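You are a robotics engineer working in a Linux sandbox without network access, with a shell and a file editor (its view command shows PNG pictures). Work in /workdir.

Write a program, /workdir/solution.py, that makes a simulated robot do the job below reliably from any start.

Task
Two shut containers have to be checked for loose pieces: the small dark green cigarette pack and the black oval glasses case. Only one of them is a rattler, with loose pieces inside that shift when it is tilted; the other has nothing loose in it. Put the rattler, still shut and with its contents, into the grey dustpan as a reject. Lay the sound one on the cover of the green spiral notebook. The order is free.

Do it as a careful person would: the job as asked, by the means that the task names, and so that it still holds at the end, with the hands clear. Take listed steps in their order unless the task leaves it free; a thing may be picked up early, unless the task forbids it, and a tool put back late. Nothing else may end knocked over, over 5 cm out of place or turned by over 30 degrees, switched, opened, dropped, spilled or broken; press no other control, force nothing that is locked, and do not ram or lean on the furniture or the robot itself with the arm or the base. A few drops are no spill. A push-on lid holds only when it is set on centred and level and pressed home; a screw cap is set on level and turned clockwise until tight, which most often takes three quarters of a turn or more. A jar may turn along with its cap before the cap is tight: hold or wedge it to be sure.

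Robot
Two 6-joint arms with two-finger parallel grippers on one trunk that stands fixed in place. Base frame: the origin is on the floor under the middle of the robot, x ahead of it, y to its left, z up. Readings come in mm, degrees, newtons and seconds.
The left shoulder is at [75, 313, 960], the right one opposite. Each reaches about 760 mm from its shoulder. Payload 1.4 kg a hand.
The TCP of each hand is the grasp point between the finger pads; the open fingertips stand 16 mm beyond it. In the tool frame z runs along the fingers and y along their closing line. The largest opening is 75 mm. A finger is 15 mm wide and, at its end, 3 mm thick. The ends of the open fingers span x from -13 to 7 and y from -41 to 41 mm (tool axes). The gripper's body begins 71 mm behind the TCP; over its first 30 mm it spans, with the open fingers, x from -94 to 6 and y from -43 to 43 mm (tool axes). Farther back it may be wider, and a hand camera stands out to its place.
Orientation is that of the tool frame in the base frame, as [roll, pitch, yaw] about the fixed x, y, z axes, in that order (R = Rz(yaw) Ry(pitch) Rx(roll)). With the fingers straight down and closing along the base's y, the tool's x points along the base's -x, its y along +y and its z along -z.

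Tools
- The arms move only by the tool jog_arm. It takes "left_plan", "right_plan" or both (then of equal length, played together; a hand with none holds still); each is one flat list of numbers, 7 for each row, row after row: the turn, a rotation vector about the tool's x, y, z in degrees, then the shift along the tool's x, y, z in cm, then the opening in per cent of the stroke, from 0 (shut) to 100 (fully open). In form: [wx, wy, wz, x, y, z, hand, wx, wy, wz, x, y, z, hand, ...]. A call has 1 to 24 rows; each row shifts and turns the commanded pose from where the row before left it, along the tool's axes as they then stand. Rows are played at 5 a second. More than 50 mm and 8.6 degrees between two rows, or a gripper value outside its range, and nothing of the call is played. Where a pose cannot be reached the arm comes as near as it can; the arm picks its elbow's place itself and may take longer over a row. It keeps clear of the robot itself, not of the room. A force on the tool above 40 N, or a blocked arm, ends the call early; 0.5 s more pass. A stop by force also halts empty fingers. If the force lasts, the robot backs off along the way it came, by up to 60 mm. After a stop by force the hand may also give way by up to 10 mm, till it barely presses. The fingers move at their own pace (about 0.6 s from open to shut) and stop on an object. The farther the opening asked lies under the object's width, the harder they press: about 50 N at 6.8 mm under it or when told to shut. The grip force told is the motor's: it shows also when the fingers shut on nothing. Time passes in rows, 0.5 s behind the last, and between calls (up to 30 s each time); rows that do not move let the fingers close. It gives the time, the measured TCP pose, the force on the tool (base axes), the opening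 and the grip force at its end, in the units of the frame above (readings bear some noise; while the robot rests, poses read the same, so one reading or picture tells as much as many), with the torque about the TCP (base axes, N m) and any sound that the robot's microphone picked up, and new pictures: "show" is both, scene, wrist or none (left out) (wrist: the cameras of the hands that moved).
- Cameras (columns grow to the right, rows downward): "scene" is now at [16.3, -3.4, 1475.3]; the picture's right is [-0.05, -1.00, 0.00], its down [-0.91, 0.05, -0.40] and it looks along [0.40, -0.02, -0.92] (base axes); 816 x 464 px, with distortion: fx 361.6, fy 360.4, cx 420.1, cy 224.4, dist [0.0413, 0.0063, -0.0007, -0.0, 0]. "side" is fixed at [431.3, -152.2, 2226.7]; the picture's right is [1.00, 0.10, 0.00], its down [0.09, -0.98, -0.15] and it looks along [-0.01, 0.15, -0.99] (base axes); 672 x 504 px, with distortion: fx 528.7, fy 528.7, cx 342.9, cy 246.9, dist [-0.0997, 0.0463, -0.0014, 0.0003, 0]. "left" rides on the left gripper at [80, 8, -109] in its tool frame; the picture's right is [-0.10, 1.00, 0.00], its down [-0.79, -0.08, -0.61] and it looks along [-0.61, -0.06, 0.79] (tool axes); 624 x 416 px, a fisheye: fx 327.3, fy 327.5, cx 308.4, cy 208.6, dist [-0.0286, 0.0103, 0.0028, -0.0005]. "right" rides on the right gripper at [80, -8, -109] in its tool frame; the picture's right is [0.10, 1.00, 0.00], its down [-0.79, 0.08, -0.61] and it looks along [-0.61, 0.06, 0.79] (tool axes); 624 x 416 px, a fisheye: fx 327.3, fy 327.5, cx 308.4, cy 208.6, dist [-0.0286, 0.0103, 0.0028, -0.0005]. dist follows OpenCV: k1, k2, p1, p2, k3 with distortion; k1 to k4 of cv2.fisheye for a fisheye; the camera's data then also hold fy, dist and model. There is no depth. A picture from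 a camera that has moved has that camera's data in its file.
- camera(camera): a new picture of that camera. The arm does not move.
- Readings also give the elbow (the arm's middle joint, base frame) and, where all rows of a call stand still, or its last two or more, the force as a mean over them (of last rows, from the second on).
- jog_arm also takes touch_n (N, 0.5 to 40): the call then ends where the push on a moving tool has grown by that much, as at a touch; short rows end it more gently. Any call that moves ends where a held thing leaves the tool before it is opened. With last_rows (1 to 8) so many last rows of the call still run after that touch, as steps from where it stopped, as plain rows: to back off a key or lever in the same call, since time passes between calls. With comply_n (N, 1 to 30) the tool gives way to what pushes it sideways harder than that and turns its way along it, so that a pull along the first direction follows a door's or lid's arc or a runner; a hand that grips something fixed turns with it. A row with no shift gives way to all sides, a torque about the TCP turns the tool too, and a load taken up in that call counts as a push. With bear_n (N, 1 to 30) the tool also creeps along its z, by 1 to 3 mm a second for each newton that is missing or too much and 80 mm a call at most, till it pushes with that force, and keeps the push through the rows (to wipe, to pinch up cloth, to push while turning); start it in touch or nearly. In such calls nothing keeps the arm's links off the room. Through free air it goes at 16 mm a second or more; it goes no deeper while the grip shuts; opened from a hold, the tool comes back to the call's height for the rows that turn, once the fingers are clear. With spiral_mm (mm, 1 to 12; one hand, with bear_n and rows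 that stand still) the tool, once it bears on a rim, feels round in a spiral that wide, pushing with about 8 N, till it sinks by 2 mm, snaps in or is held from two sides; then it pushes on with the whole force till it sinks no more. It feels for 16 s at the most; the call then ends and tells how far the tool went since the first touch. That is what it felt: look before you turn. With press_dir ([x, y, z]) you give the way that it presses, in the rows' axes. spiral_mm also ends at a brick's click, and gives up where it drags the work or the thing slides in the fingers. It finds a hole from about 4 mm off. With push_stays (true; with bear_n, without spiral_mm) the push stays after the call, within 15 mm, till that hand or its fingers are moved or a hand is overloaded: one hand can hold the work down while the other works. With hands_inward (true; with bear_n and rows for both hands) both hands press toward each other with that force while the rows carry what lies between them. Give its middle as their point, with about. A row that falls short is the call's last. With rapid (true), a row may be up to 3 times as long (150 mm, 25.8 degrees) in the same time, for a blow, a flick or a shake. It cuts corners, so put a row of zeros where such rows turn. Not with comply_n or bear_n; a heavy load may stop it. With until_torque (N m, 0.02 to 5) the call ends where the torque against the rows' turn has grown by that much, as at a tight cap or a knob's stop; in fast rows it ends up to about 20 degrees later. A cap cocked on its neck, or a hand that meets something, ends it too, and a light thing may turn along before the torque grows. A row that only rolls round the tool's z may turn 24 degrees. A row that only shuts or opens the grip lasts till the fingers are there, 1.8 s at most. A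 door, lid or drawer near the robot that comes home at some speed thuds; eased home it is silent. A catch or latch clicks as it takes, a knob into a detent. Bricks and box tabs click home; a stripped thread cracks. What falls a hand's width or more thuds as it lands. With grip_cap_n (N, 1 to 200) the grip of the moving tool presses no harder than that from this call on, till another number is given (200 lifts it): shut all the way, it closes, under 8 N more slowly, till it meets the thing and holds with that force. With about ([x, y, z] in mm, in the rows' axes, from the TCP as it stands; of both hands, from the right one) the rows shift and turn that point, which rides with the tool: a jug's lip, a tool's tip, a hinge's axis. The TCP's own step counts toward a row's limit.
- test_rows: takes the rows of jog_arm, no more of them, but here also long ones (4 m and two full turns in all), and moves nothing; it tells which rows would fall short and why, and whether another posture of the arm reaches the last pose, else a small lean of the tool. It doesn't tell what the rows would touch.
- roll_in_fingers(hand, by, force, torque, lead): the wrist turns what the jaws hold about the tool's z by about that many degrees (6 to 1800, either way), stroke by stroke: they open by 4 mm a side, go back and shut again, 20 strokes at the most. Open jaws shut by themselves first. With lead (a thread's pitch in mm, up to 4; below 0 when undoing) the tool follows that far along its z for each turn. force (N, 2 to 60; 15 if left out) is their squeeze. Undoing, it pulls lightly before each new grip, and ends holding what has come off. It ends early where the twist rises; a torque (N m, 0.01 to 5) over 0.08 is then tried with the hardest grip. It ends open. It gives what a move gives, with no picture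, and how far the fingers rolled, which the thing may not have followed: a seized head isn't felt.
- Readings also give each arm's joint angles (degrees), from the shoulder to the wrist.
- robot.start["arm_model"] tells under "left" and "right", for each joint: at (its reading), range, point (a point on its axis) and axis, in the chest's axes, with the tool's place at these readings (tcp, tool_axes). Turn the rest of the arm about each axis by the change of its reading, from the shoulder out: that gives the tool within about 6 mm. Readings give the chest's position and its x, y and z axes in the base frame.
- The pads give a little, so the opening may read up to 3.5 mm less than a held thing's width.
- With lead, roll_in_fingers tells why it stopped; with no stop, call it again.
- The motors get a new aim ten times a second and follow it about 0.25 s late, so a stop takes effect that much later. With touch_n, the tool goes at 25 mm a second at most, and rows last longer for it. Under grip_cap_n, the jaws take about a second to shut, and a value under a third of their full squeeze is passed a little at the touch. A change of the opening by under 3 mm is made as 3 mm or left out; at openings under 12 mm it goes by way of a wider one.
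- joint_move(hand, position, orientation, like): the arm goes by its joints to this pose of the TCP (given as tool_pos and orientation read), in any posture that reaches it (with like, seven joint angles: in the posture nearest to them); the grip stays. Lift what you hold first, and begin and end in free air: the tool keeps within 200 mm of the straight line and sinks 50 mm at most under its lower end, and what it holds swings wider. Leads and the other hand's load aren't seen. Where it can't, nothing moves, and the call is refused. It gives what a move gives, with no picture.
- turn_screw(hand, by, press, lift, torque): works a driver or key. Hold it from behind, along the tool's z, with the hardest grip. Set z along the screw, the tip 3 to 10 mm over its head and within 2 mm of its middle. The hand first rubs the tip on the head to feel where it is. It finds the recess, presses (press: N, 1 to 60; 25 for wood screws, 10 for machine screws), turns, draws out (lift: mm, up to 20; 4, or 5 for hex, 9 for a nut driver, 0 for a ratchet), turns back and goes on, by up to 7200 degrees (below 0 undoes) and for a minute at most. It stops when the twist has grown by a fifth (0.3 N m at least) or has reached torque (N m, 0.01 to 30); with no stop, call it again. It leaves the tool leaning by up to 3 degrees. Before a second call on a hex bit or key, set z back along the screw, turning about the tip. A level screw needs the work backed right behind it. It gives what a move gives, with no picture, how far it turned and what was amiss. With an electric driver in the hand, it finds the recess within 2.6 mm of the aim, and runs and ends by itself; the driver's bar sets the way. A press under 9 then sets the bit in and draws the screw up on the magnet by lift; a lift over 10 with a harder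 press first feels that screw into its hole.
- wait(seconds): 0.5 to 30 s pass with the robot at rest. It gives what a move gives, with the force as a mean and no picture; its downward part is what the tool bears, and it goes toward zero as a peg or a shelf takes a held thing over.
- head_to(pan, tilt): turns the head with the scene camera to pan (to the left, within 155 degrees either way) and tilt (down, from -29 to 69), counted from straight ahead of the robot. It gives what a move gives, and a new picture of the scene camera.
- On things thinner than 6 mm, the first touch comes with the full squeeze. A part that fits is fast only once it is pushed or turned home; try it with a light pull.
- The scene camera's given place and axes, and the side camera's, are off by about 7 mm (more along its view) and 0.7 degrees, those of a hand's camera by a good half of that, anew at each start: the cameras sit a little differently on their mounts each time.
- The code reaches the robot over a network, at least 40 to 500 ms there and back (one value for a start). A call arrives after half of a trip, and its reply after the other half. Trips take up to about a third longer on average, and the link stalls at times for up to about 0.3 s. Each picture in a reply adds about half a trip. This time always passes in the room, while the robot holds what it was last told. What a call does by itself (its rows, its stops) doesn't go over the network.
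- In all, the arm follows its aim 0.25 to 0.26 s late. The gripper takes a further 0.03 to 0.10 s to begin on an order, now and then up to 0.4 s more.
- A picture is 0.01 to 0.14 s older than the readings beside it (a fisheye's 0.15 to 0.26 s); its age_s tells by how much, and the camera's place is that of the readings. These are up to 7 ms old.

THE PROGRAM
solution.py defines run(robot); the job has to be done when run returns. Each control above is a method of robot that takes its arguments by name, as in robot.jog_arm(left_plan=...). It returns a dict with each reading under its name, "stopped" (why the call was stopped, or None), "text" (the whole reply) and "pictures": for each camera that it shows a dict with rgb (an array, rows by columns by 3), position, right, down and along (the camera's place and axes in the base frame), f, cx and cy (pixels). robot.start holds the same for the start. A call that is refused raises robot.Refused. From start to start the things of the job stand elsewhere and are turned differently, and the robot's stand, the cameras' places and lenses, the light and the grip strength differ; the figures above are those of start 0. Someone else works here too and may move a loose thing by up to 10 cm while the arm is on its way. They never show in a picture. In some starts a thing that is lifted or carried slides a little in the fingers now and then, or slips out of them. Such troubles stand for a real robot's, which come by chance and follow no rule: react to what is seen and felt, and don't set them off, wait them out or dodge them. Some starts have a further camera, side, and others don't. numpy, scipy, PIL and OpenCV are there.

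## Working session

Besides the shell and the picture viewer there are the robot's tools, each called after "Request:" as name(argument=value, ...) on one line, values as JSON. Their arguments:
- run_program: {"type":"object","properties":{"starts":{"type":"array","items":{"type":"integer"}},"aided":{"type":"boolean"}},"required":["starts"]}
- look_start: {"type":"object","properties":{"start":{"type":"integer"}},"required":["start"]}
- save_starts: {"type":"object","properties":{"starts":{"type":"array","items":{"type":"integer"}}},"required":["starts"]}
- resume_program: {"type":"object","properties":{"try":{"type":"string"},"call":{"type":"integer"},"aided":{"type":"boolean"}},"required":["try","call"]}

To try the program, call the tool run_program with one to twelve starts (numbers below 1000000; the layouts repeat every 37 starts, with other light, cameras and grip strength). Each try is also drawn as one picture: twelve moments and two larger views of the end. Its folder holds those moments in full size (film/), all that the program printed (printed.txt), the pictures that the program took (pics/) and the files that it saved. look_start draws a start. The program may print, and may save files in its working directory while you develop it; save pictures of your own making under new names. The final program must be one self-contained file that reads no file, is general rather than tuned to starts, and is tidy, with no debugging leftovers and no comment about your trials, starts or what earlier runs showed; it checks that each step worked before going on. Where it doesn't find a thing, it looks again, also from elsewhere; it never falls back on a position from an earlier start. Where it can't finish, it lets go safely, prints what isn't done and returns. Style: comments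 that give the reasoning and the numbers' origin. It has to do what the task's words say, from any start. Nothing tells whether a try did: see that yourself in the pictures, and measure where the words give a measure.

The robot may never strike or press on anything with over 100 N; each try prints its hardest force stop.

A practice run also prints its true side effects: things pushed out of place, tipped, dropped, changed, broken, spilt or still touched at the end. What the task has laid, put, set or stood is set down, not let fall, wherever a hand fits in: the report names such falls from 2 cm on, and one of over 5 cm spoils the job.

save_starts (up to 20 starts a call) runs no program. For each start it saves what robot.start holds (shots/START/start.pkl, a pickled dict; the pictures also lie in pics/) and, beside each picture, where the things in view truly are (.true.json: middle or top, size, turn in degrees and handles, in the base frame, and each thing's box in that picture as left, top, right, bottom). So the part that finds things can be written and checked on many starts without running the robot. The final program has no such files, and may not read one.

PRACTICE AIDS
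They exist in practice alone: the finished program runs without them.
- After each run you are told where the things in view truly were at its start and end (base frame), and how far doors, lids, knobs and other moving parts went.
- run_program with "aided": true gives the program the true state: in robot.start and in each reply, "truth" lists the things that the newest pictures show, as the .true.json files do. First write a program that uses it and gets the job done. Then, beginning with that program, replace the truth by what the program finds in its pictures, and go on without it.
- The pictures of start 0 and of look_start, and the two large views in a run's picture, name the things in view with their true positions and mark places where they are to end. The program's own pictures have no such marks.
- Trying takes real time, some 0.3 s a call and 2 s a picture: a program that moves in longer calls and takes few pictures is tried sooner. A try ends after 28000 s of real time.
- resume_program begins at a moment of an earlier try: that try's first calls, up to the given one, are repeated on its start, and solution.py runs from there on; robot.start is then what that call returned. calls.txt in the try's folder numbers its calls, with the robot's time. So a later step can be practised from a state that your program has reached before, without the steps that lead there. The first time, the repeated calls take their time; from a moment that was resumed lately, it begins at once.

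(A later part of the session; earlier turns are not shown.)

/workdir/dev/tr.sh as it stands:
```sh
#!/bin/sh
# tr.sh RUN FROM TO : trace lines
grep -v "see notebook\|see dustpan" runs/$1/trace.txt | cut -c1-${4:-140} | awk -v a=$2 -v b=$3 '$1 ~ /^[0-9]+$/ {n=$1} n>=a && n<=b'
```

Request:
run_program(starts=[163,178,176,177,181,183,184,149,169,175,148,150], aided=true)

```text
start 163: the program ran to its end; ended at 977 s after 399 calls; force stops 0; side effects: none; picture: runs/046_start163/film.png
truly, at the start (base frame, mm): cigarette pack middle [769.0, 314.0, 753.0], turned 8.0 degrees; dustpan middle [473.0, -268.0, 775.0], turned 90.0 degrees; glasses case middle [366.0, 244.0, 763.0], turned -61.0 degrees; notebook middle [619.0, 125.0, 749.0], turned -101.0 degrees
truly, at the end (base frame, mm): cigarette pack middle [481.0, -224.0, 757.0], turned -100.0 degrees; dustpan middle [473.0, -268.0, 775.0], turned 90.0 degrees; glasses case middle [651.0, 115.0, 776.0], turned -12.0 degrees; notebook middle [638.0, 123.0, 749.0], turned -103.0 degrees
truly, parts that move: cigarette pack lid turns from 0 (shut) to 150 (open) degrees: -0 at the start, -0 to 3.6 on the way, 0 at the end; cover of the white paperback book turns from 0 (shut) to 180 (open) degrees: -0 at the start, -0 to -0 on the way, -0 at the end; front half of the white paperback book turns from 0 (shut) to 180 (open) degrees: -0 at the start, -0 to -0 on the way, -0 at the end; cover of the yellow paperback book turns from 0 (shut) to 180 (open) degrees: -0 at the start, -0 to -0 on the way, -0 at the end; front half of the yellow paperback book turns from 0 (shut) to 180 (open) degrees: -0 at the start, -0 to -0 on the way, -0 at the end; cover of the blue paperback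 book turns from 0 (shut) to 180 (open) degrees: -0 at the start, -0 to -0 on the way, -0 at the end; front half of the blue paperback book turns from 0 (shut) to 180 (open) degrees: -0 at the start, -0 to -0 on the way, -0 at the end; cover of the pale pink paperback book turns from 0 (shut) to 180 (open) degrees: -0 at the start, -0 to -0 on the way, -0 at the end
Looking again: left arm: something holds it back.
Looking again: the glasses case has been moved.
Looking again: the fingers did not get a square hold on the glasses case.
Looking again: the fingers did not get down beside the glasses case.
Looking again: the fingers did not get a square hold on the glasses case.
Looking again: the glasses case has been moved.
Looking again: the glasses case has been moved.
Looking again: the glasses case has been moved.
Looking again: the glasses case has been moved.
Looking again: the glasses case has been moved.
Tilted the glasses case: nothing was heard or felt.
Looking again: the cigarette pack has been moved.
Looking again: the cigarette pack has been moved.
Looking again: the left hand does not see the cigarette pack where it was.
Looking again: the cigarette pack had to be laid flat first.
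Looking again: the cigarette pack had to be laid flat first.
Looking again: the cigarette pack had to be laid flat first.
Tilted the cigarette pack: nothing was heard or felt.
Done: the glasses case lies on the notebook and the cigarette pack lies in the dustpan.

start 178: the program ran to its end; ended at 337 s after 138 calls; force stops 0; side effects: none; picture: runs/046_start178/film.png
truly, at the start (base frame, mm): cigarette pack middle [791.0, 411.0, 753.0], turned -156.0 degrees; dustpan middle [473.0, -268.0, 775.0], turned 90.0 degrees; glasses case middle [386.0, 281.0, 763.0], turned -163.0 degrees; notebook middle [555.0, 109.0, 749.0], turned 84.0 degrees
truly, at the end (base frame, mm): cigarette pack middle [484.0, -222.0, 757.0], turned 74.0 degrees; dustpan middle [473.0, -268.0, 775.0], turned 90.0 degrees; glasses case middle [589.0, 128.0, 776.0], turned 168.0 degrees; notebook middle [555.0, 109.0, 749.0], turned 84.0 degrees
truly, parts that move: cigarette pack lid turns from 0 (shut) to 150 (open) degrees: -0 at the start, -0 to 0.1 on the way, -0 at the end; cover of the white paperback book turns from 0 (shut) to 180 (open) degrees: -0 at the start, -0 to -0 on the way, -0 at the end; front half of the white paperback book turns from 0 (shut) to 180 (open) degrees: -0 at the start, -0 to -0 on the way, -0 at the end; cover of the pale pink paperback book turns from 0 (shut) to 180 (open) degrees: -0 at the start, -0 to -0 on the way, -0 at the end; front half of the pale pink paperback book turns from 0 (shut) to 180 (open) degrees: -0 at the start, -0 to -0 on the way, -0 at the end; cover of the black paperback book turns from 0 (shut) to 180 (open) degrees: -0 at the start, -0 to -0 on the way, -0 at the end; front half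 of the black paperback book turns from 0 (shut) to 180 (open) degrees: -0 at the start, -0 to -0 on the way, -0 at the end; cover of the yellow paperback book turns from 0 (shut) to 180 (open) degrees: -0 at the start, -0 to -0 on the way, -0 at the end
Looking again: left arm: the glasses case is no longer in the fingers.
Looking again: the glasses case has been moved.
Tilted the glasses case: nothing was heard or felt.
Tilted the cigarette pack: nothing was heard or felt.
Done: the glasses case lies on the notebook and the cigarette pack lies in the dustpan.

start 176: the program ran to its end; ended at 152 s after 70 calls; force stops 0; side effects: none; picture: runs/046_start176/film.png
truly, at the start (base frame, mm): cigarette pack middle [737.0, 340.0, 753.0], turned 34.0 degrees; dustpan middle [408.0, -186.0, 775.0], turned -94.0 degrees; glasses case middle [385.0, 352.0, 763.0], turned 101.0 degrees; notebook middle [468.0, 88.0, 749.0], turned -90.0 degrees
truly, at the end (base frame, mm): cigarette pack middle [345.0, -268.0, 758.0], turned 12.0 degrees; dustpan middle [408.0, -190.0, 775.0], turned -93.0 degrees; glasses case middle [446.0, 76.0, 776.0], turned -15.0 degrees; notebook middle [468.0, 88.0, 749.0], turned -89.0 degrees; cigarette pack lid middle [336.0, -227.0, 760.0], turned to -0.0 degrees (shut 0.0, open 150.0)
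truly, parts that move: cigarette pack lid turns from 0 (shut) to 150 (open) degrees: -0 at the start, -0 to -0 on the way, -0 at the end; cover of the white paperback book turns from 0 (shut) to 180 (open) degrees: -0 at the start, -0 to -0 on the way, -0 at the end; front half of the white paperback book turns from 0 (shut) to 180 (open) degrees: -0 at the start, -0 to -0 on the way, -0 at the end; cover of the pale pink paperback book turns from 0 (shut) to 180 (open) degrees: -0 at the start, -0 to -0 on the way, -0 at the end; front half of the pale pink paperback book turns from 0 (shut) to 180 (open) degrees: -0 at the start, -0 to -0 on the way, -0 at the end; cover of the yellow paperback book turns from 0 (shut) to 180 (open) degrees: -0 at the start, -0 to -0 on the way, -0 at the end; front half of the yellow paperback book turns from 0 (shut) to 180 (open) degrees: -0 at the start, -0 to -0 on the way, -0 at the end; cover of the blue paperback book turns from 0 (shut) to 180 (open) degrees: -0 at the start, -0 to -0 on the way, -0 at the end
Tilted the glasses case: nothing was heard or felt.
Tilted the cigarette pack: nothing was heard or felt.
Done: the glasses case lies on the notebook and the cigarette pack lies in the dustpan.

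start 177: the program ran to its end; ended at 191 s after 90 calls; force stops 0; side effects: none; picture: runs/046_start177/film.png
truly, at the start (base frame, mm): cigarette pack middle [756.0, 328.0, 753.0], turned 177.0 degrees; dustpan middle [485.0, -198.0, 775.0], turned -97.0 degrees; glasses case middle [404.0, 160.0, 763.0], turned -74.0 degrees; notebook middle [667.0, 92.0, 749.0], turned 96.0 degrees
truly, at the end (base frame, mm): cigarette pack middle [474.0, -214.0, 757.0], turned -87.0 degrees; dustpan middle [485.0, -186.0, 775.0], turned -97.0 degrees; glasses case middle [671.0, 83.0, 776.0], turned -10.0 degrees; notebook middle [667.0, 92.0, 749.0], turned 96.0 degrees
truly, parts that move: cigarette pack lid turns from 0 (shut) to 150 (open) degrees: -0 at the start, -0 to -0 on the way, 0 at the end; cover of the white paperback book turns from 0 (shut) to 180 (open) degrees: -0 at the start, -0 to -0 on the way, -0 at the end; front half of the white paperback book turns from 0 (shut) to 180 (open) degrees: -0 at the start, -0 to -0 on the way, -0 at the end; cover of the pale pink paperback book turns from 0 (shut) to 180 (open) degrees: -0 at the start, -0 to -0 on the way, -0 at the end; front half of the pale pink paperback book turns from 0 (shut) to 180 (open) degrees: -0 at the start, -0 to -0 on the way, -0 at the end; cover of the yellow paperback book turns from 0 (shut) to 180 (open) degrees: -0 at the start, -0 to -0 on the way, -0 at the end; front half of the yellow paperback book turns from 0 (shut) to 180 (open) degrees: -0 at the start, -0 to -0 on the way, -0 at the end; cover of the blue paperback book turns from 0 (shut) to 180 (open) degrees: -0 at the start, -0 to -0 on the way, -0 at the end
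Tilted the glasses case: nothing was heard or felt.
Tilted the cigarette pack: nothing was heard or felt.
Done: the glasses case lies on the notebook and the cigarette pack lies in the dustpan.

start 181: the program ran to its end; ended at 191 s after 81 calls; force stops 0; side effects: none; picture: runs/046_start181/film.png
truly, at the start (base frame, mm): cigarette pack middle [639.0, 363.0, 753.0], turned 31.0 degrees; dustpan middle [432.0, -154.0, 775.0], turned -91.0 degrees; glasses case middle [383.0, 225.0, 763.0], turned 97.0 degrees; notebook middle [580.0, 120.0, 749.0], turned 90.0 degrees
truly, at the end (base frame, mm): cigarette pack middle [419.0, -192.0, 757.0], turned -76.0 degrees; dustpan middle [432.0, -154.0, 775.0], turned -91.0 degrees; glasses case middle [583.0, 118.0, 776.0], turned 169.0 degrees; notebook middle [580.0, 120.0, 749.0], turned 90.0 degrees
truly, parts that move: cigarette pack lid turns from 0 (shut) to 150 (open) degrees: -0 at the start, -0 to 0.8 on the way, -0 at the end; cover of the pale pink paperback book turns from 0 (shut) to 180 (open) degrees: -0 at the start, -0 to -0 on the way, -0 at the end; front half of the pale pink paperback book turns from 0 (shut) to 180 (open) degrees: -0 at the start, -0 to -0 on the way, -0 at the end; cover of the white paperback book turns from 0 (shut) to 180 (open) degrees: -0 at the start, -0 to -0 on the way, -0 at the end; front half of the white paperback book turns from 0 (shut) to 180 (open) degrees: -0 at the start, -0 to -0 on the way, -0 at the end; cover of the yellow paperback book turns from 0 (shut) to 180 (open) degrees: -0 at the start, -0 to -0 on the way, -0 at the end; front half of the yellow paperback book turns from 0 (shut) to 180 (open) degrees: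 -0 at the start, -0 to -0 on the way, -0 at the end; cover of the blue paperback book turns from 0 (shut) to 180 (open) degrees: -0 at the start, -0 to -0 on the way, -0 at the end
Tilted the glasses case: nothing was heard or felt.
Tilted the cigarette pack: nothing was heard or felt.
Done: the glasses case lies on the notebook and the cigarette pack lies in the dustpan.

start 183: the program ran to its end; ended at 389 s after 179 calls; force stops 0; side effects: none; picture: runs/046_start183/film.png
truly, at the start (base frame, mm): cigarette pack middle [794.0, 251.0, 753.0], turned -131.0 degrees; dustpan middle [432.0, -275.0, 775.0], turned -79.0 degrees; glasses case middle [396.0, 323.0, 763.0], turned 103.0 degrees; notebook middle [615.0, 48.0, 749.0], turned 108.0 degrees
truly, at the end (base frame, mm): cigarette pack middle [453.0, -317.0, 757.0], turned 118.0 degrees; dustpan middle [432.0, -275.0, 775.0], turned -79.0 degrees; glasses case middle [635.0, 50.0, 776.0], turned -165.0 degrees; notebook middle [617.0, 47.0, 749.0], turned 109.0 degrees; cigarette pack lid middle [416.0, -337.0, 760.0], turned to -0.0 degrees (shut 0.0, open 150.0)
truly, parts that move: cigarette pack lid turns from 0 (shut) to 150 (open) degrees: -0 at the start, -0 to -0 on the way, -0 at the end; cover of the white paperback book turns from 0 (shut) to 180 (open) degrees: -0 at the start, -0 to -0 on the way, -0 at the end; front half of the white paperback book turns from 0 (shut) to 180 (open) degrees: -0 at the start, -0 to -0 on the way, -0 at the end; cover of the pale pink paperback book turns from 0 (shut) to 180 (open) degrees: -0 at the start, -0 to -0 on the way, -0 at the end; front half of the pale pink paperback book turns from 0 (shut) to 180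 (open) degrees: -0 at the start, -0 to -0 on the way, -0 at the end; cover of the black paperback book turns from 0 (shut) to 180 (open) degrees: -0 at the start, -0 to -0 on the way, -0 at the end; front half of the black paperback book turns from 0 (shut) to 180 (open) degrees: -0 at the start, -0 to -0 on the way, -0 at the end; front half of the yellow paperback book turns from 0 (shut) to 180 (open) degrees: -0 at the start, -0 to -0 on the way, -0 at the end
Looking again: left arm: stopped in row 4 (left hand): the held thing left the tool; the commanded pose is now the measured one.
While clearing the left hand: left arm: the glasses case is no longer in the fingers.
Tilted the glasses case: nothing was heard or felt.
Tilted the cigarette pack: nothing was heard or felt.
Done: the glasses case lies on the notebook and the cigarette pack lies in the dustpan.

start 184: the program ran to its end; ended at 157 s after 81 calls; force stops 0; side effects: none; picture: runs/046_start184/film.png
truly, at the start (base frame, mm): cigarette pack middle [628.0, 479.0, 753.0], turned -22.0 degrees; dustpan middle [426.0, -238.0, 775.0], turned -77.0 degrees; glasses case middle [380.0, 371.0, 763.0], turned 0.0 degrees; notebook middle [527.0, 107.0, 749.0], turned -57.0 degrees
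truly, at the end (base frame, mm): cigarette pack middle [435.0, -272.0, 757.0], turned -61.0 degrees; dustpan middle [426.0, -238.0, 775.0], turned -77.0 degrees; glasses case middle [522.0, 91.0, 776.0], turned 31.0 degrees; notebook middle [527.0, 107.0, 749.0], turned -57.0 degrees
truly, parts that move: cigarette pack lid turns from 0 (shut) to 150 (open) degrees: -0 at the start, -0 to -0 on the way, -0 at the end; cover of the pale pink paperback book turns from 0 (shut) to 180 (open) degrees: -0 at the start, -0 to -0 on the way, -0 at the end; front half of the pale pink paperback book turns from 0 (shut) to 180 (open) degrees: -0 at the start, -0 to -0 on the way, -0 at the end; cover of the black paperback book turns from 0 (shut) to 180 (open) degrees: -0 at the start, -0 to -0 on the way, -0 at the end; front half of the black paperback book turns from 0 (shut) to 180 (open) degrees: -0 at the start, -0 to -0 on the way, -0 at the end; cover of the white paperback book turns from 0 (shut) to 180 (open) degrees: -0 at the start, -0 to -0 on the way, -0 at the end; front half of the white paperback book turns from 0 (shut) to 180 (open) degrees: -0 at the start, -0 to -0 on the way, -0 at the end; cover of the yellow paperback book turns from 0 (shut) to 180 (open) degrees: -0 at the start, -0 to -0 on the way, -0 at the end
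Tilted the glasses case: nothing was heard or felt.
Tilted the cigarette pack: nothing was heard or felt.
Done: the glasses case lies on the notebook and the cigarette pack lies in the dustpan.

start 149: the program ran to its end; ended at 185 s after 91 calls; force stops 0; side effects: none; picture: runs/046_start149/film.png
truly, at the start (base frame, mm): cigarette pack middle [776.0, 307.0, 753.0], turned -4.0 degrees; dustpan middle [437.0, -358.0, 775.0], turned 89.0 degrees; glasses case middle [374.0, 56.0, 763.0], turned -161.0 degrees; notebook middle [590.0, -35.0, 749.0], turned 85.0 degrees
truly, at the end (base frame, mm): cigarette pack middle [438.0, -299.0, 757.0], turned 76.0 degrees; dustpan middle [437.0, -358.0, 775.0], turned 89.0 degrees; glasses case middle [579.0, -26.0, 776.0], turned -177.0 degrees; notebook middle [590.0, -35.0, 749.0], turned 85.0 degrees; cigarette pack lid middle [398.0, -289.0, 760.0], turned to -0.0 degrees (shut 0.0, open 150.0)
truly, parts that move: cigarette pack lid turns from 0 (shut) to 150 (open) degrees: -0 at the start, -0 to -0 on the way, -0 at the end; cover of the white paperback book turns from 0 (shut) to 180 (open) degrees: -0 at the start, -0 to -0 on the way, -0 at the end; front half of the white paperback book turns from 0 (shut) to 180 (open) degrees: -0 at the start, -0 to -0 on the way, -0 at the end; cover of the pale pink paperback book turns from 0 (shut) to 180 (open) degrees: -0 at the start, -0 to -0 on the way, -0 at the end; front half of the pale pink paperback book turns from 0 (shut) to 180 (open) degrees: -0 at the start, -0 to -0 on the way, -0 at the end; cover of the black paperback book turns from 0 (shut) to 180 (open) degrees: -0 at the start, -0 to -0 on the way,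 -0 at the end; front half of the black paperback book turns from 0 (shut) to 180 (open) degrees: -0 at the start, -0 to -0 on the way, -0 at the end; cover of the yellow paperback book turns from 0 (shut) to 180 (open) degrees: -0 at the start, -0 to -0 on the way, -0 at the end
Tilted the glasses case: nothing was heard or felt.
Tilted the cigarette pack: nothing was heard or felt.
Done: the glasses case lies on the notebook and the cigarette pack lies in the dustpan.

start 169: the program ran to its end; ended at 230 s after 97 calls; force stops 0; side effects: none; picture: runs/046_start169/film.png
truly, at the start (base frame, mm): cigarette pack middle [790.0, 406.0, 753.0], turned -144.0 degrees; dustpan middle [473.0, -318.0, 775.0], turned 90.0 degrees; glasses case middle [359.0, 366.0, 763.0], turned 85.0 degrees; notebook middle [591.0, 79.0, 749.0], turned 109.0 degrees
truly, at the end (base frame, mm): cigarette pack middle [479.0, -267.0, 757.0], turned 71.0 degrees; dustpan middle [473.0, -318.0, 775.0], turned 90.0 degrees; glasses case middle [586.0, 92.0, 776.0], turned 24.0 degrees; notebook middle [591.0, 79.0, 749.0], turned 109.0 degrees
truly, parts that move: cigarette pack lid turns from 0 (shut) to 150 (open) degrees: -0 at the start, -0 to -0 on the way, -0 at the end; cover of the pale pink paperback book turns from 0 (shut) to 180 (open) degrees: -0 at the start, -0 to -0 on the way, -0 at the end; front half of the pale pink paperback book turns from 0 (shut) to 180 (open) degrees: -0 at the start, -0 to -0 on the way, -0 at the end; cover of the white paperback book turns from 0 (shut) to 180 (open) degrees: -0 at the start, -0 to -0 on the way, -0 at the end; front half of the white paperback book turns from 0 (shut) to 180 (open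) degrees: -0 at the start, -0 to -0 on the way, -0 at the end; cover of the black paperback book turns from 0 (shut) to 180 (open) degrees: -0 at the start, -0 to -0 on the way, -0 at the end; front half of the black paperback book turns from 0 (shut) to 180 (open) degrees: -0 at the start, -0 to -0 on the way, -0 at the end; cover of the yellow paperback book turns from 0 (shut) to 180 (open) degrees: -0 at the start, -0 to -0 on the way, -0 at the end
Tilted the glasses case: nothing was heard or felt.
Tilted the cigarette pack: nothing was heard or felt.
Done: the glasses case lies on the notebook and the cigarette pack lies in the dustpan.

start 175: the program ran to its end; ended at 185 s after 87 calls; force stops 0; side effects: none; picture: runs/046_start175/film.png
truly, at the start (base frame, mm): cigarette pack middle [794.0, 297.0, 753.0], turned -147.0 degrees; dustpan middle [431.0, -442.0, 775.0], turned 79.0 degrees; glasses case middle [377.0, 279.0, 763.0], turned -73.0 degrees; notebook middle [513.0, 35.0, 749.0], turned -92.0 degrees
truly, at the end (base frame, mm): cigarette pack middle [450.0, -406.0, 757.0], turned 66.0 degrees; dustpan middle [431.0, -442.0, 775.0], turned 79.0 degrees; glasses case middle [517.0, 24.0, 776.0], turned -7.0 degrees; notebook middle [513.0, 35.0, 749.0], turned -92.0 degrees; cigarette pack lid middle [412.0, -390.0, 760.0], turned to -0.0 degrees (shut 0.0, open 150.0)
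truly, parts that move: cigarette pack lid turns from 0 (shut) to 150 (open) degrees: -0 at the start, -0 to -0 on the way, -0 at the end; cover of the white paperback book turns from 0 (shut) to 180 (open) degrees: -0 at the start, -0 to -0 on the way, -0 at the end; front half of the white paperback book turns from 0 (shut) to 180 (open) degrees: -0 at the start, -0 to -0 on the way, -0 at the end; cover of the pale pink paperback book turns from 0 (shut) to 180 (open) degrees: -0 at the start, -0 to -0 on the way, -0 at the end; front half of the pale pink paperback book turns from 0 (shut) to 180 (open) degrees: -0 at the start, -0 to -0 on the way, -0 at the end; cover of the black paperback book turns from 0 (shut) to 180 (open) degrees: -0 at the start, -0 to -0 on the way, -0 at the end; front half of the black paperback book turns from 0 (shut) to 180 (open) degrees: -0 at the start, -0 to -0 on the way, -0 at the end; cover of the yellow paperback book turns from 0 (shut) to 180 (open) degrees: -0 at the start, -0 to -0 on the way, -0 at the end
Tilted the glasses case: nothing was heard or felt.
Tilted the cigarette pack: nothing was heard or felt.
Done: the glasses case lies on the notebook and the cigarette pack lies in the dustpan.

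start 148: the program ran to its end; ended at 209 s after 94 calls; force stops 0; side effects: none; picture: runs/046_start148/film.png
truly, at the start (base frame, mm): cigarette pack middle [619.0, 269.0, 753.0], turned -146.0 degrees; dustpan middle [423.0, -243.0, 775.0], turned 80.0 degrees; glasses case middle [372.0, 119.0, 763.0], turned -6.0 degrees; notebook middle [658.0, 85.0, 749.0], turned -7.0 degrees
truly, at the end (base frame, mm): cigarette pack middle [428.0, -203.0, 757.0], turned -112.0 degrees; dustpan middle [423.0, -243.0, 775.0], turned 80.0 degrees; glasses case middle [672.0, 73.0, 776.0], turned -50.0 degrees; notebook middle [658.0, 85.0, 749.0], turned -7.0 degrees
truly, parts that move: cigarette pack lid turns from 0 (shut) to 150 (open) degrees: -0 at the start, -0 to -0 on the way, 0 at the end; cover of the yellow paperback book turns from 0 (shut) to 180 (open) degrees: -0 at the start, -0 to -0 on the way, -0 at the end; front half of the yellow paperback book turns from 0 (shut) to 180 (open) degrees: -0 at the start, -0 to -0 on the way, -0 at the end; cover of the blue paperback book turns from 0 (shut) to 180 (open) degrees: -0 at the start, -0 to -0 on the way, -0 at the end; front half of the blue paperback book turns from 0 (shut) to 180 (open) degrees: -0 at the start, -0 to -0 on the way, -0 at the end
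Tilted the glasses case: nothing was heard or felt.
Looking again: left arm: the cigarette pack is no longer in the fingers.
Tilted the cigarette pack: nothing was heard or felt.
Done: the glasses case lies on the notebook and the cigarette pack lies in the dustpan.

start 150: the program ran to its end; ended at 211 s after 86 calls; force stops 0; side effects: none; picture: runs/046_start150/film.png
truly, at the start (base frame, mm): cigarette pack middle [764.0, 179.0, 753.0], turned 44.0 degrees; dustpan middle [378.0, -444.0, 775.0], turned 103.0 degrees; glasses case middle [444.0, 170.0, 763.0], turned -158.0 degrees; notebook middle [530.0, 20.0, 749.0], turned 90.0 degrees; cover of the yellow paperback book middle [648.0, -162.0, 775.0], turned to -0.0 degrees (shut 0.0, open 180.0); front half of the yellow paperback book middle [648.0, -162.0, 772.0], turned to -0.0 degrees (shut 0.0, open 180.0); yellow paperback book middle [648.0, -162.0, 765.0], turned -94.0 degrees; cover of the blue paperback book middle [650.0, -165.0, 760.0], turned to -0.0 degrees (shut 0.0, open 180.0); front half of the blue paperback book middle [650.0, -165.0, 756.0], turned to -0.0 degrees (shut 0.0, open 180.0); blue paperback book middle [650.0, -165.0, 747.0], turned -86.0 degrees
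truly, at the end (base frame, mm): cigarette pack middle [370.0, -400.0, 757.0], turned 89.0 degrees; dustpan middle [378.0, -444.0, 775.0], turned 103.0 degrees; glasses case middle [533.0, 25.0, 776.0], turned 178.0 degrees; notebook middle [530.0, 20.0, 749.0], turned 90.0 degrees; cigarette pack lid middle [329.0, -399.0, 760.0], turned to 0.0 degrees (shut 0.0, open 150.0)
truly, parts that move: cover of the yellow paperback book turns from 0 (shut) to 180 (open) degrees: -0 at the start, -0 to -0 on the way, -0 at the end; front half of the yellow paperback book turns from 0 (shut) to 180 (open) degrees: -0 at the start, -0 to -0 on the way, -0 at the end; cover of the blue paperback book turns from 0 (shut) to 180 (open) degrees: -0 at the start, -0 to -0 on the way, -0 at the end; front half of the blue paperback book turns from 0 (shut) to 180 (open) degrees: -0 at the start, -0 to -0 on the way, -0 at the end; cigarette pack lid turns from 0 (shut) to 150 (open) degrees: -0 at the start, -0 to -0 on the way, 0 at the end; cover of the white paperback book turns from 0 (shut) to 180 (open) degrees: -0 at the start, -0 to -0 on the way, -0 at the end; front half of the white paperback book turns from 0 (shut) to 180 (open) degrees: -0 at the start, -0 to -0 on the way, -0 at the end; cover of the pale pink paperback book turns from 0 (shut) to 180 (open) degrees: -0 at the start, -0 to -0 on the way, -0 at the end
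Tilted the glasses case: nothing was heard or felt.
Tilted the cigarette pack: nothing was heard or felt.
Done: the glasses case lies on the notebook and the cigarette pack lies in the dustpan.
```

```bash
cd /workdir; python3 dev/t35.py '046_start163' | cut -c1-100; python3 dev/t35.py '046_start178' | cut -c1-100;  python3 dev/t35.py '046_start183' | cut -c1-100; grep "!!\|== pick\|plan\|== lower" runs/046_start163/trace.txt | cut -c1-110
```

```text
046163 5 r729 y-85 l66 h-5 c+1 (20 30 5) (-68 34 9) -> -30 -12 -131°
046163 21 r667 y-86 l49 h-5 c+1 (49 3 33) (-29 4 32) -> -95 1 157°
046163 29 r572 y-78 l26 h-6 c+1 (44 -9 14) (-14 -11 14) -> -62 -16 173°
046178 5 r742 y-73 l50 h-12 c+1 (-27 -44 4) (9 -36 5) -> 13 6 14°
046178 13 r756 y-60 l68 h-3 c+1 (4 44 20) (-87 44 -2) -> -4 1 2°
046178 21 r752 y-58 l68 h-3 c+1 (8 42 19) (-83 45 -2) -> -6 -0 1°
046178 29 r747 y-57 l68 h-3 c+1 (12 39 19) (-66 38 16) -> -121 30 -54°
046178 38 r625 y66 l34 h8 c-1 (45 4 11) (-39 2 10) -> -80 23 -28°
046183 5 r744 y-35 l66 h10 c-1 (15 36 18) (-66 4 12) -> -107 -19 -46°
046183 14 r635 y-80 l37 h-10 c+1 (39 6 11) (-50 5 9) -> -91 7 -16°
046183 22 r544 y82 l26 h-2 c+1 (36 -6 6) (-9 -2 6) -> -48 2 3°
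!! pull_in left arm: something holds it back
   plan left lean 28 shift 5 case [620 127 747] 169
== pick_up case [373 247 734] 119
== lower case [606 109 749] 169
   plan left lean 28 shift 5 case [606 109 749] 169
== pick_up case [603 89 749] 168
!! pick_up the glasses case has been moved
   plan left lean 35 shift 5 case [620 135 739] 169
== pick_up case [640 134 739] 168
== lower case [622 125 730] 169
   plan left lean 35 shift 5 case [623 125 730] 169
== pick_up case [635 120 730] 165
== lower case [621 128 726] 169
   plan left lean 35 shift 5 case [622 128 726] 168
== pick_up case [630 125 726] 168
== lower case [625 127 728] 168
   plan left lean 35 shift 5 case [626 127 728] 168
== pick_up case [633 125 728] 168
== lower case [621 129 726] 168
   plan left lean 35 shift 5 case [622 129 726] 168
== pick_up case [625 129 726] 170
== lower case [624 128 726] 168
   plan left lean 35 shift 5 case [625 128 726] 168
== pick_up case [635 129 726] 172
!! pick_up the fingers did not get a square hold on the glasses case
   plan left lean 35 shift 5 case [627 127 727] -12
== pick_up case [640 121 727] 3
!! pick_up the fingers did not get down beside the glasses case
   plan left lean 35 shift 5 case [637 133 731] -13
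== pick_up case [652 135 731] 6
!! pick_up the fingers did not get a square hold on the glasses case
   plan left lean 35 shift 5 case [639 131 740] 167
== pick_up case [640 135 740] 178
!! pick_up the glasses case has been moved
   plan left lean 35 shift 5 case [638 132 733] 167
== pick_up case [639 135 733] 178
== lower case [639 131 733] 167
   plan left lean 35 shift 5 case [640 131 733] 167
== pick_up case [646 137 733] 166
!! pick_up the glasses case has been moved
   plan left lean 35 shift 5 case [641 126 730] 167
== pick_up case [647 132 730] 166
!! pick_up the glasses case has been moved
   plan left lean 35 shift 5 case [641 125 728] 167
== pick_up case [648 130 728] 166
== lower case [638 126 728] 167
   plan left lean 35 shift 5 case [639 126 728] 167
== pick_up case [653 122 728] 168
!! pick_up the glasses case has been moved
   plan left lean 35 shift 5 case [642 124 729] 167
== pick_up case [656 121 729] 168
!! pick_up the glasses case has been moved
   plan left lean 35 shift 5 case [639 125 729] 167
== pick_up case [653 122 729] 168
== lower case [644 127 729] 167
   plan left lean 20 shift 0 pack [421 -24 716] -180
== pick_up pack [571 302 716] 103
!! pick_up the cigarette pack has been moved
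   plan left lean 20 shift 0 pack [405 -29 736] 0
== pick_up pack [555 297 736] -77
!! pick_up the cigarette pack has been moved
   plan left lean 20 shift 0 pack [408 -29 740] -180
== pick_up pack [558 296 740] 103
!! pick_up the left hand does not see the cigarette pack where it was
   plan left lean 10 shift 0 pack [407 -14 739] 135
== pick_up pack [556 296 739] 101
!! pick_up the cigarette pack had to be laid flat first
   plan left lean 20 shift 0 pack [399 -19 753] -180
== pick_up pack [499 298 753] 101
!! pick_up the cigarette pack had to be laid flat first
   plan left lean 35 shift 14 pack [406 -34 743] -180
== pick_up pack [475 276 743] 103
!! pick_up the cigarette pack had to be laid flat first
   plan left lean 35 shift 0 pack [406 -35 745] -180
== pick_up pack [434 266 745] 100
== lower pack [403 -36 740] -180
   plan right lean 20 shift 0 pack [478 -223 745] 165
== pick_up pack [401 -57 743] -179
== lower pack [478 -220 749] 165
```

```bash
cd /workdir; sh dev/tr.sh 046_start163 4 29 135 | grep -v "see case\|UPSET88"; echo ...; sh dev/tr.sh 046_start163 45 85 135 | grep -v "see pack"
```

```text
4 l t14.0 n20 at[789 315 840] err[-0 -0 3] e46 F[-6 0 1] w0.0 g42 T[769 314 753] t0  
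   see pack [785 317 715] 97  q0.94 s1.00 [-1.4 -1.3] TRUE [769 314 753] 8.0 t0
5 l t17.5 n12 at[794 347 773] err[2 -1 7] e42 F[-2 0 2] w0.0 g43 T[769 314 753] t0  
   see pack [789 320 715] 97  q0.75 s0.49 [-1.1 -0.8] TRUE [769 314 753] 8.0 t0
6 l t19.6 n5 at[792 351 728] err[3 -2 6] e32 F[4 -0 -0] w0.0 g42 T[769 314 753] t0  
7 l t21.4 n5 at[767 350 752] err[17 -0 24] e38 F[12 0 -3] w0.0 g43 T[767 314 753] t0  
8 l t23.1 n5 at[711 351 739] err[8 2 9] e42 F[3 0 1] w0.0 g43 T[733 310 766] t90  
9 l t25.5 n7 at[702 350 842] err[0 1 -7] e33 F[1 -1 1] w0.0 g43 T[733 310 766] t90  
== survey
10 l t30.4 n21 at[146 562 995] err[-1 -6 -9] e90 F[-0 -2 -3] w74.6 g0 T[733 310 766] t90  
   see pack [745 323 743] 99  q0.53 s1.00 [0.0 0.0] TRUE [733 310 766] -123.0 t90
   see pack [745 319 743] 98 UPSET21 q0.64 s1.00 [0.0 0.0] TRUE [733 310 766] -123.0 t90
   see pack [733 314 743] -83 UPSET46 q0.96 s1.00 [0.0 0.0] TRUE [733 310 766] -123.0 t90
== pull_in pack [750 313 715] -83
12 l t41.3 n18 at[772 324 818] err[2 -4 7] e50 F[1 -0 1] w0.0 g41 T[733 310 766] t90  
   see pack [766 335 692] -84  q0.53 s1.00 [-0.8 -0.5] TRUE [733 310 766] -123.0 t90
   see pack [754 329 709] -84 UPSET21 q0.63 s1.00 [-0.8 0.2] TRUE [733 310 766] -123.0 t90
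   see pack [750 315 720] -84 UPSET46 q0.94 s1.00 [0.1 -6.1] TRUE [733 310 766] -123.0 t90
13 l t47.5 n21 at[771 320 779] err[-1 1 6] e49 F[-8 0 2] w0.0 g41 T[733 310 766] t90  
   see pack [753 310 717] 95 UPSET46 q0.94 s0.53 [-1.0 0.2] TRUE [733 310 766] -123.0 t90
14 l t49.6 n5 at[786 319 754] err[10 7 27] e36 F[-2 -0 4] w0.0 g42 T[737 310 767] t82  
16 l t52.3 n5 at[760 317 766] err[0 0 0] e40 F[14 0 -3] w0.0 g41 T[713 307 766] t90  
!! pull_in left arm: something holds it back
== recover
17 l t54.3 n6 at[761 316 863] err[0 -0 -5] e31 F[3 0 1] w0.0 g42 T[713 307 766] t90  
== survey
18 l t59.5 n22 at[149 562 1006] err[2 -5 2] e87 F[-0 -3 -4] w74.8 g0 T[713 307 766] t90  
   see pack [725 319 743] 97  q0.52 s1.00 [0.0 0.0] TRUE [713 307 766] -127.0 t90
   see pack [725 320 743] -83 UPSET21 q0.63 s1.00 [0.0 0.0] TRUE [713 307 766] -127.0 t90
   see pack [713 311 743] -84 UPSET46 q1.00 s1.00 [0.0 0.0] TRUE [713 307 766] -127.0 t90
== pull_in pack [730 313 720] -84
20 l t70.3 n19 at[752 312 822] err[-1 -2 4] e46 F[-3 -0 1] w0.0 g40 T[713 307 766] t90  
   see pack [723 350 719] 95  q0.34 s1.00 [0.5 -0.8] TRUE [713 307 766] -127.0 t90
   see pack [720 342 723] 96 UPSET21 q0.39 s1.00 [-0.6 -0.2] TRUE [713 307 766] -127.0 t90
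   see pack [724 312 722] -84 UPSET46 q0.80 s1.00 [-1.8 -1.7] TRUE [713 307 766] -127.0 t90
21 l t76.8 n23 at[746 314 783] err[-2 -0 5] e48 F[-7 0 2] w0.0 g41 T[713 307 766] t90  
   see pack [727 310 722] 95 UPSET46 q0.91 s0.58 [-0.8 -0.3] TRUE [713 307 766] -127.0 t90
22 l t78.9 n5 at[764 314 766] err[10 1 31] e42 F[-5 -0 4] w0.0 g40 T[716 307 767] t82  
23 l t80.8 n5 at[731 314 768] err[27 2 38] e46 F[13 0 0] w0.0 g40 T[693 305 766] t90  
24 l t82.6 n5 at[689 313 768] err[33 2 38] e56 F[-4 1 6] w0.0 g40 T[656 302 766] t90  
25 l t84.7 n7 at[653 312 839] err[-4 2 -11] e48 F[2 1 -2] w0.0 g40 T[626 298 766] t90  
== survey
26 l t88.4 n15 at[150 570 1009] err[3 3 5] e86 F[1 3 1] w74.6 g0 T[626 298 766] t90  
   see pack [637 308 743] 103  q0.48 s1.00 [0.0 0.0] TRUE [626 298 766] 30.0 t90
   see pack [637 308 743] 104 UPSET21 q0.67 s1.00 [0.0 0.0] TRUE [626 298 766] 30.0 t90
   see pack [627 301 743] -77 UPSET46 q0.91 s1.00 [0.0 0.0] TRUE [626 298 766] 30.0 t90
== pull_in pack [639 302 722] -77
28 l t99.3 n18 at[671 295 833] err[2 -4 10] e48 F[2 0 1] w0.0 g42 T[626 298 766] t90  
   see pack [614 297 721] 102  q0.32 s1.00 [-0.1 -0.2] TRUE [626 298 766] 30.0 t90
   see pack [638 284 723] -76 UPSET21 q0.36 s1.00 [0.3 -0.3] TRUE [626 298 766] 30.0 t90
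   see pack [630 306 734] -78 UPSET46 q0.83 s1.00 [-1.5 -1.1] TRUE [626 298 766] 30.0 t90
29 l t102.5 n6 at[663 296 805] err[1 -1 11] e54 F[-1 0 2] w0.0 g42 T[626 298 766] t90  
   see pack [631 305 738] -78 UPSET46 q0.95 s0.82 [-0.7 -0.6] TRUE [626 298 766] 30.0 t90
...
45 l t138.9 n4 at[352 247 851] err[-8 1 -1] e128 F[-1 1 -4] w69.3 g21 T[362 236 849] t2  
46 l t141.2 n7 at[527 149 852] err[-5 -1 2] e73 F[-7 2 -2] w69.3 g21 T[535 137 851] t2  
   held [4.1 2.6 32.8] True TRUE dz 21 t2
   check [] 0 False
47 l t144.5 n12 at[596 109 862] err[-5 2 1] e35 F[-6 3 -0] w69.3 g20 T[605 106 866] t6  
   held [4.1 3.7 32.4] True TRUE dz 16 t6
   goals moved False
49 l t146.4 n3 at[599 106 801] err[-7 2 -1] e50 F[-6 2 -0] w69.3 g20 T[594 110 786] t6  
   goals moved False
== lower case [606 109 749] 169
51 l t147.7 n1 at[602 105 795] err[-5 1 2] e50 F[-7 3 -0] w69.3 g20 T[611 103 797] t7  
52 l t148.6 n1 at[603 106 788] err[-4 1 3] e50 F[1 -2 2] w69.3 g21 T[612 102 790] t7  
53 l t149.6 n1 at[601 107 780] err[-4 2 5] e52 F[2 -1 1] w69.3 g20 T[611 104 782] t7  
54 l t150.5 n1 at[602 106 776] err[-3 1 10] e52 F[-4 2 2] w69.3 g20 T[611 104 778] t6  
55 l t151.4 n1 at[606 105 775] err[1 0 18] e52 F[-7 4 5] w69.3 g20 T[616 103 778] t7  
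56 l t152.6 n2 at[604 106 780] err[-6 2 -0] e48 F[-4 2 -1] w69.3 g20 T[612 104 781] t6  
  -> -5.79
57 l t153.7 n2 at[605 104 781] err[-5 1 1] e47 F[-6 2 -0] w75.0 g0 T[611 102 776] t0  
58 l t155.6 n6 at[595 109 850] err[-10 4 -30] e29 F[5 -2 -3] w75.0 g0 T[611 102 776] t0  
== survey
59 l t160.8 n22 at[148 566 1005] err[1 -2 1] e87 F[1 -1 -5] w75.0 g0 T[611 102 776] t0  
   see case [624 103 743] 168  q0.92 s1.00 [0.0 0.0] TRUE [611 102 776] -12.0 t0
   plan left lean 28 shift 5 case [606 109 749] 169
== pick_up case [603 89 749] 168
61 l t172.4 n14 at[494 111 863] err[-3 -1 6] e90 F[-2 1 0] w75.0 g0 T[611 102 776] t0  
   see case [618 114 739] 166  q0.92 s1.00 [0.5 -3.9] TRUE [611 102 776] -12.0 t0
   strap 0.49
62 l t174.5 n5 at[548 128 810] err[-5 -0 4] e73 F[-7 1 -0] w75.0 g0 T[634 122 776] t15  
   see case [641 127 738] 167  q0.76 s0.88 [-1.2 -2.6] TRUE [634 122 776] -13.0 t15
   strap 0.62
!! pick_up the glasses case has been moved
== recover
63 l t176.2 n3 at[550 127 856] err[-3 -1 -8] e65 F[-1 1 -2] w75.0 g0 T[634 122 776] t15  
== survey
64 l t179.7 n14 at[148 569 1010] err[1 2 6] e85 F[1 2 0] w75.0 g0 T[634 122 776] t15  
   see case [647 124 743] 168  q0.85 s1.00 [0.0 0.0] TRUE [634 122 776] -13.0 t15
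   plan left lean 35 shift 5 case [620 135 739] 169
== pick_up case [640 134 739] 168
66 l t191.6 n14 at[523 157 848] err[-1 -2 9] e99 F[-3 1 1] w75.0 g0 T[634 122 776] t15  
   see case [642 125 730] 167  q0.83 s1.00 [-1.4 -2.6] TRUE [634 122 776] -13.0 t15
   see case [611 139 738] 165 UPSET61 q0.39 s1.00 [-0.0 0.4] TRUE [634 122 776] -13.0 t15
   strap 0.45
67 l t193.9 n5 at[563 140 794] err[-4 2 4] e84 F[-5 3 2] w75.0 g0 T[634 122 776] t15  
   see case [628 127 743] 170  q0.67 s1.00 [-1.5 -4.6] TRUE [634 122 776] -13.0 t15
   strap 0.59
68 l t195.4 n2 at[571 131 788] err[-3 1 6] e77 F[-5 3 0] w75.0 g0 T[634 122 776] t15  
   see case [639 126 740] 167  q0.68 s0.97 [-1.4 -3.5] TRUE [634 122 776] -13.0 t15
   strap 0.69
69 l t196.7 n1 at[577 131 781] err[-7 -2 4] e76 F[-4 0 1] w75.0 g0 T[635 121 776] t15  
70 l t197.6 n1 at[584 134 783] err[-4 -2 5] e75 F[-7 2 2] w75.0 g0 T[635 121 776] t15  
71 l t199.3 n5 at[598 131 760] err[-2 -2 12] e70 F[-7 2 3] w75.0 g0 T[635 121 776] t15  
72 l t200.3 n1 at[597 131 760] err[-3 -2 -0] e69 F[-1 0 -1] w75.0 g0 T[635 121 776] t15  
73 l t202.0 n5 at[636 121 770] err[0 -4 7] e46 F[-1 -0 1] w75.0 g0 T[638 118 776] t15  
74 l t203.5 n3 at[637 120 770] err[1 -4 8] e46 F[6 -1 2] w70.0 g23 T[638 118 776] t15  
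75 l t205.1 n4 at[623 126 821] err[-13 1 -37] e31 F[13 -4 -4] w70.0 g23 T[635 120 842] t15  
76 l t208.9 n14 at[622 124 856] err[-5 -1 1] e40 F[-3 0 0] w70.0 g22 T[622 121 859] t16  
   held [0.4 6.0 33.8] True TRUE dz 16 t16
   check [] 0 False
77 l t211.4 n8 at[614 121 841] err[-6 2 -2] e48 F[-13 3 -2] w70.0 g22 T[616 121 845] t14  
   held [0.4 6.0 33.8] True TRUE dz 16 t14
   goals moved False
79 l t213.3 n3 at[621 120 791] err[-5 1 3] e56 F[-7 3 2] w70.0 g22 T[625 119 797] t14  
   goals moved False
== lower case [622 125 730] 169
81 l t214.7 n1 at[619 120 778] err[-6 2 -2] e57 F[-7 2 0] w70.0 g22 T[622 120 783] t15  
82 l t215.6 n1 at[622 119 772] err[-5 1 2] e57 F[4 -2 0] w70.0 g23 T[624 118 777] t14  
83 l t216.5 n1 at[625 118 770] err[-2 -0 8] e57 F[2 -1 2] w70.0 g22 T[628 117 776] t14  
84 l t217.5 n1 at[624 118 770] err[-8 1 -4] e54 F[-0 1 -1] w70.0 g22 T[627 118 776] t14  
  -> 5.88
85 l t218.8 n2 at[625 118 771] err[-7 2 -4] e54 F[-4 1 -0] w75.0 g0 T[626 117 776] t15  
```

```bash
cd /workdir; n=$(grep -n "pick_up pack \[571" runs/046_start163/trace.txt | cut -d: -f1); tail -n +$n runs/046_start163/trace.txt | grep -v "see case\|UPSET88\|see notebook\|see dustpan\|== survey\|== recover\|q0.[0-4]" | cut -c1-120 | head -64; grep -h -m1 "held" runs/046_*/trace.txt
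```

```text
== pick_up pack [571 302 716] 103
311 l t759.0 n13 at[562 350 847] err[3 -3 14] e45 F[5 0 3] w75.0 g0 T[559 292 766] t90  
   see pack [555 297 736] -80 UPSET46 q0.93 s1.00 [1.1 -5.3] TRUE [559 292 766] -157.0 t90
312 l t761.5 n3 at[546 321 822] err[-7 -0 -2] e33 F[8 1 1] w75.0 g0 T[559 292 766] t90  
   see pack [537 302 729] -80 UPSET46 q0.76 s1.00 [0.1 0.4] TRUE [559 292 766] -157.0 t90
!! pick_up the cigarette pack has been moved
313 l t763.3 n3 at[543 319 870] err[-2 -1 0] e35 F[11 2 1] w75.0 g0 T[559 292 766] t90  
314 l t768.0 n20 at[146 561 1006] err[-1 -6 3] e87 F[-0 -2 -6] w75.0 g0 T[559 292 766] t90  
   see pack [570 303 743] 103  q0.50 s1.00 [0.0 0.0] TRUE [559 292 766] -157.0 t90
   see pack [570 304 743] 100 UPSET21 q0.66 s1.00 [0.0 0.0] TRUE [559 292 766] -157.0 t90
   see pack [560 296 743] -77 UPSET46 q0.93 s1.00 [0.0 0.0] TRUE [559 292 766] -157.0 t90
   plan left lean 20 shift 0 pack [405 -29 736] 0
== pick_up pack [555 297 736] -77
316 l t779.6 n13 at[542 346 859] err[-2 -2 7] e54 F[-1 -1 2] w75.0 g0 T[559 292 766] t90  
   see pack [558 296 740] -80 UPSET46 q0.87 s1.00 [1.3 -4.5] TRUE [559 292 766] -157.0 t90
317 l t782.4 n3 at[550 318 820] err[-11 -1 -14] e32 F[12 2 0] w75.0 g0 T[559 292 766] t90  
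   see pack [528 301 722] -80 UPSET46 q0.86 s1.00 [-0.0 -1.2] TRUE [559 292 766] -157.0 t90
!! pick_up the cigarette pack has been moved
318 l t784.1 n3 at[547 318 879] err[-2 -1 -4] e32 F[3 -0 0] w75.0 g0 T[559 292 766] t90  
319 l t788.9 n20 at[150 562 1007] err[3 -5 3] e87 F[-1 -5 -5] w75.0 g0 T[559 292 766] t90  
   see pack [570 303 743] 101  q0.51 s1.00 [0.0 0.0] TRUE [559 292 766] -157.0 t90
   see pack [570 304 743] 100 UPSET21 q0.69 s1.00 [0.0 0.0] TRUE [559 292 766] -157.0 t90
   see pack [560 296 743] 103 UPSET46 q0.92 s1.00 [0.0 0.0] TRUE [559 292 766] -157.0 t90
   plan left lean 20 shift 0 pack [408 -29 740] -180
== pick_up pack [558 296 740] 103
321 l t799.9 n13 at[542 345 868] err[-4 -1 12] e53 F[-1 0 2] w75.0 g0 T[559 292 766] t90  
   see pack [557 296 739] -80 UPSET46 q0.82 s1.00 [1.2 -3.8] TRUE [559 292 766] -157.0 t90
322 l t802.7 n4 at[559 320 839] err[-3 1 9] e37 F[7 1 3] w75.0 g0 T[559 292 766] t90  
   see pack [543 301 733] -80 UPSET46 q0.83 s1.00 [0.9 0.6] TRUE [559 292 766] -157.0 t90
323 l t804.5 n3 at[558 316 821] err[15 7 25] e66 F[-10 1 4] w75.0 g0 T[558 291 766] t90  
!! pick_up the left hand does not see the cigarette pack where it was
324 l t806.3 n3 at[538 311 834] err[-6 2 -9] e60 F[1 1 -2] w75.0 g0 T[558 291 766] t90  
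325 l t809.5 n12 at[149 569 1014] err[2 1 10] e84 F[1 3 2] w75.0 g0 T[558 291 766] t90  
   see pack [569 301 743] 102  q0.52 s1.00 [0.0 0.0] TRUE [558 291 766] -156.0 t90
   see pack [572 302 743] 112 UPSET21 q0.62 s1.00 [0.0 0.0] TRUE [558 291 766] -156.0 t90
   see pack [559 295 743] 101 UPSET46 q0.92 s1.00 [0.0 0.0] TRUE [558 291 766] -156.0 t90
   plan left lean 10 shift 0 pack [407 -14 739] 135
== pick_up pack [556 296 739] 101
327 l t821.0 n14 at[551 327 876] err[1 -2 13] e45 F[4 0 3] w75.0 g0 T[558 291 766] t90  
   see pack [548 306 753] 99 UPSET46 q0.79 s1.00 [0.3 0.1] TRUE [558 291 766] -156.0 t90
328 l t823.5 n3 at[543 320 851] err[-2 1 5] e52 F[-1 -1 0] w75.0 g0 T[558 291 766] t90  
   see pack [557 298 744] 99 UPSET46 q0.84 s1.00 [0.9 -4.1] TRUE [558 291 766] -156.0 t90
329 l t825.4 n4 at[557 302 816] err[-3 0 4] e37 F[10 1 1] w75.0 g0 T[558 291 766] t90  
   see pack [541 302 733] -80 UPSET46 q0.82 s1.00 [-0.1 1.1] TRUE [558 291 766] -156.0 t90
330 l t826.9 n1 at[548 304 816] err[5 -2 12] e65 F[-0 1 1] w75.0 g0 T[556 292 766] t90  
331 l t827.8 n1 at[537 306 814] err[2 -2 19] e67 F[-11 -0 1] w75.0 g0 T[557 292 766] t89  
332 l t829.8 n6 at[535 304 762] err[-4 1 9] e66 F[-10 1 1] w75.0 g0 T[556 291 766] t90  
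333 l t830.7 n1 at[534 304 764] err[-4 1 4] e66 F[-4 2 0] w75.0 g0 T[556 291 766] t90  
334 l t832.9 n7 at[478 295 769] err[-6 1 1] e88 F[6 0 -2] w75.0 g0 T[508 282 767] t94  
335 l t834.6 n5 at[479 295 844] err[-5 1 -4] e81 F[4 -0 -3] w75.0 g0 T[508 282 766] t90  
!! pick_up the cigarette pack had to be laid flat first
336 l t837.8 n12 at[149 566 1009] err[2 -2 6] e86 F[0 -1 -4] w75.0 g0 T[508 282 766] t90  
   see pack [517 294 743] 104 UPSET21 q0.66 s1.00 [0.0 0.0] TRUE [508 282 766] -158.0 t90
   see pack [510 287 743] 101 UPSET46 q0.95 s1.00 [0.0 0.0] TRUE [508 282 766] -158.0 t90
   plan left lean 20 shift 0 pack [399 -19 753] -180
== pick_up pack [499 298 753] 101
338 l t848.9 n13 at[486 348 882] err[-3 -1 12] e75 F[-5 -2 -0] w75.0 g0 T[508 282 766] t90  
   see pack [533 230 787] 75 UPSET21 q0.66 s0.86 [2.7 0.1] TRUE [508 282 766] -158.0 t90
   see pack [506 283 743] 101 UPSET46 q1.00 s1.00 [-0.5 -4.9] TRUE [508 282 766] -158.0 t90
339 l t851.7 n5 at[506 303 842] err[-3 -0 8] e69 F[-8 -0 0] w75.0 g0 T[508 282 766] t90  
   see pack [507 287 740] -79 UPSET46 q0.93 s1.00 [0.9 -3.4] TRUE [508 282 766] -158.0 t90
340 l t853.4 n3 at[510 300 817] err[-0 3 12] e74 F[2 0 2] w75.0 g0 T[508 282 766] t90  
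   see pack [507 288 739] -79 UPSET46 q0.93 s1.00 [1.4 -3.6] TRUE [508 282 766] -158.0 t90
341 l t855.7 n6 at[507 286 777] err[-0 2 11] e77 F[-4 -0 3] w75.0 g0 T[508 282 766] t90  
   held [-8.4 2.2 16.1] False TRUE dz 26 t3
   held [5.3 1.6 22.0] False TRUE dz 30 t5
   held [7.1 3.8 21.6] False TRUE dz 20 t0
   held [4.1 2.6 32.8] True TRUE dz 21 t2
   held [-3.6 -3.0 17.4] False TRUE dz 20 t2
   held [6.6 4.3 25.7] False TRUE dz 22 t3
   held [9.0 -1.7 19.6] False TRUE dz 19 t1
   held [5.4 6.3 26.7] False TRUE dz 25 t1
   held [1.0 3.4 23.0] False TRUE dz 31 t18
   held [6.3 -1.7 22.1] False TRUE dz 22 t0
!! pick_up left arm: stopped in row 4 (left hand): the held thing left the tool; the commanded pose is now the measured one
   held [-1.4 -3.5 28.0] False TRUE dz 24 t3
```

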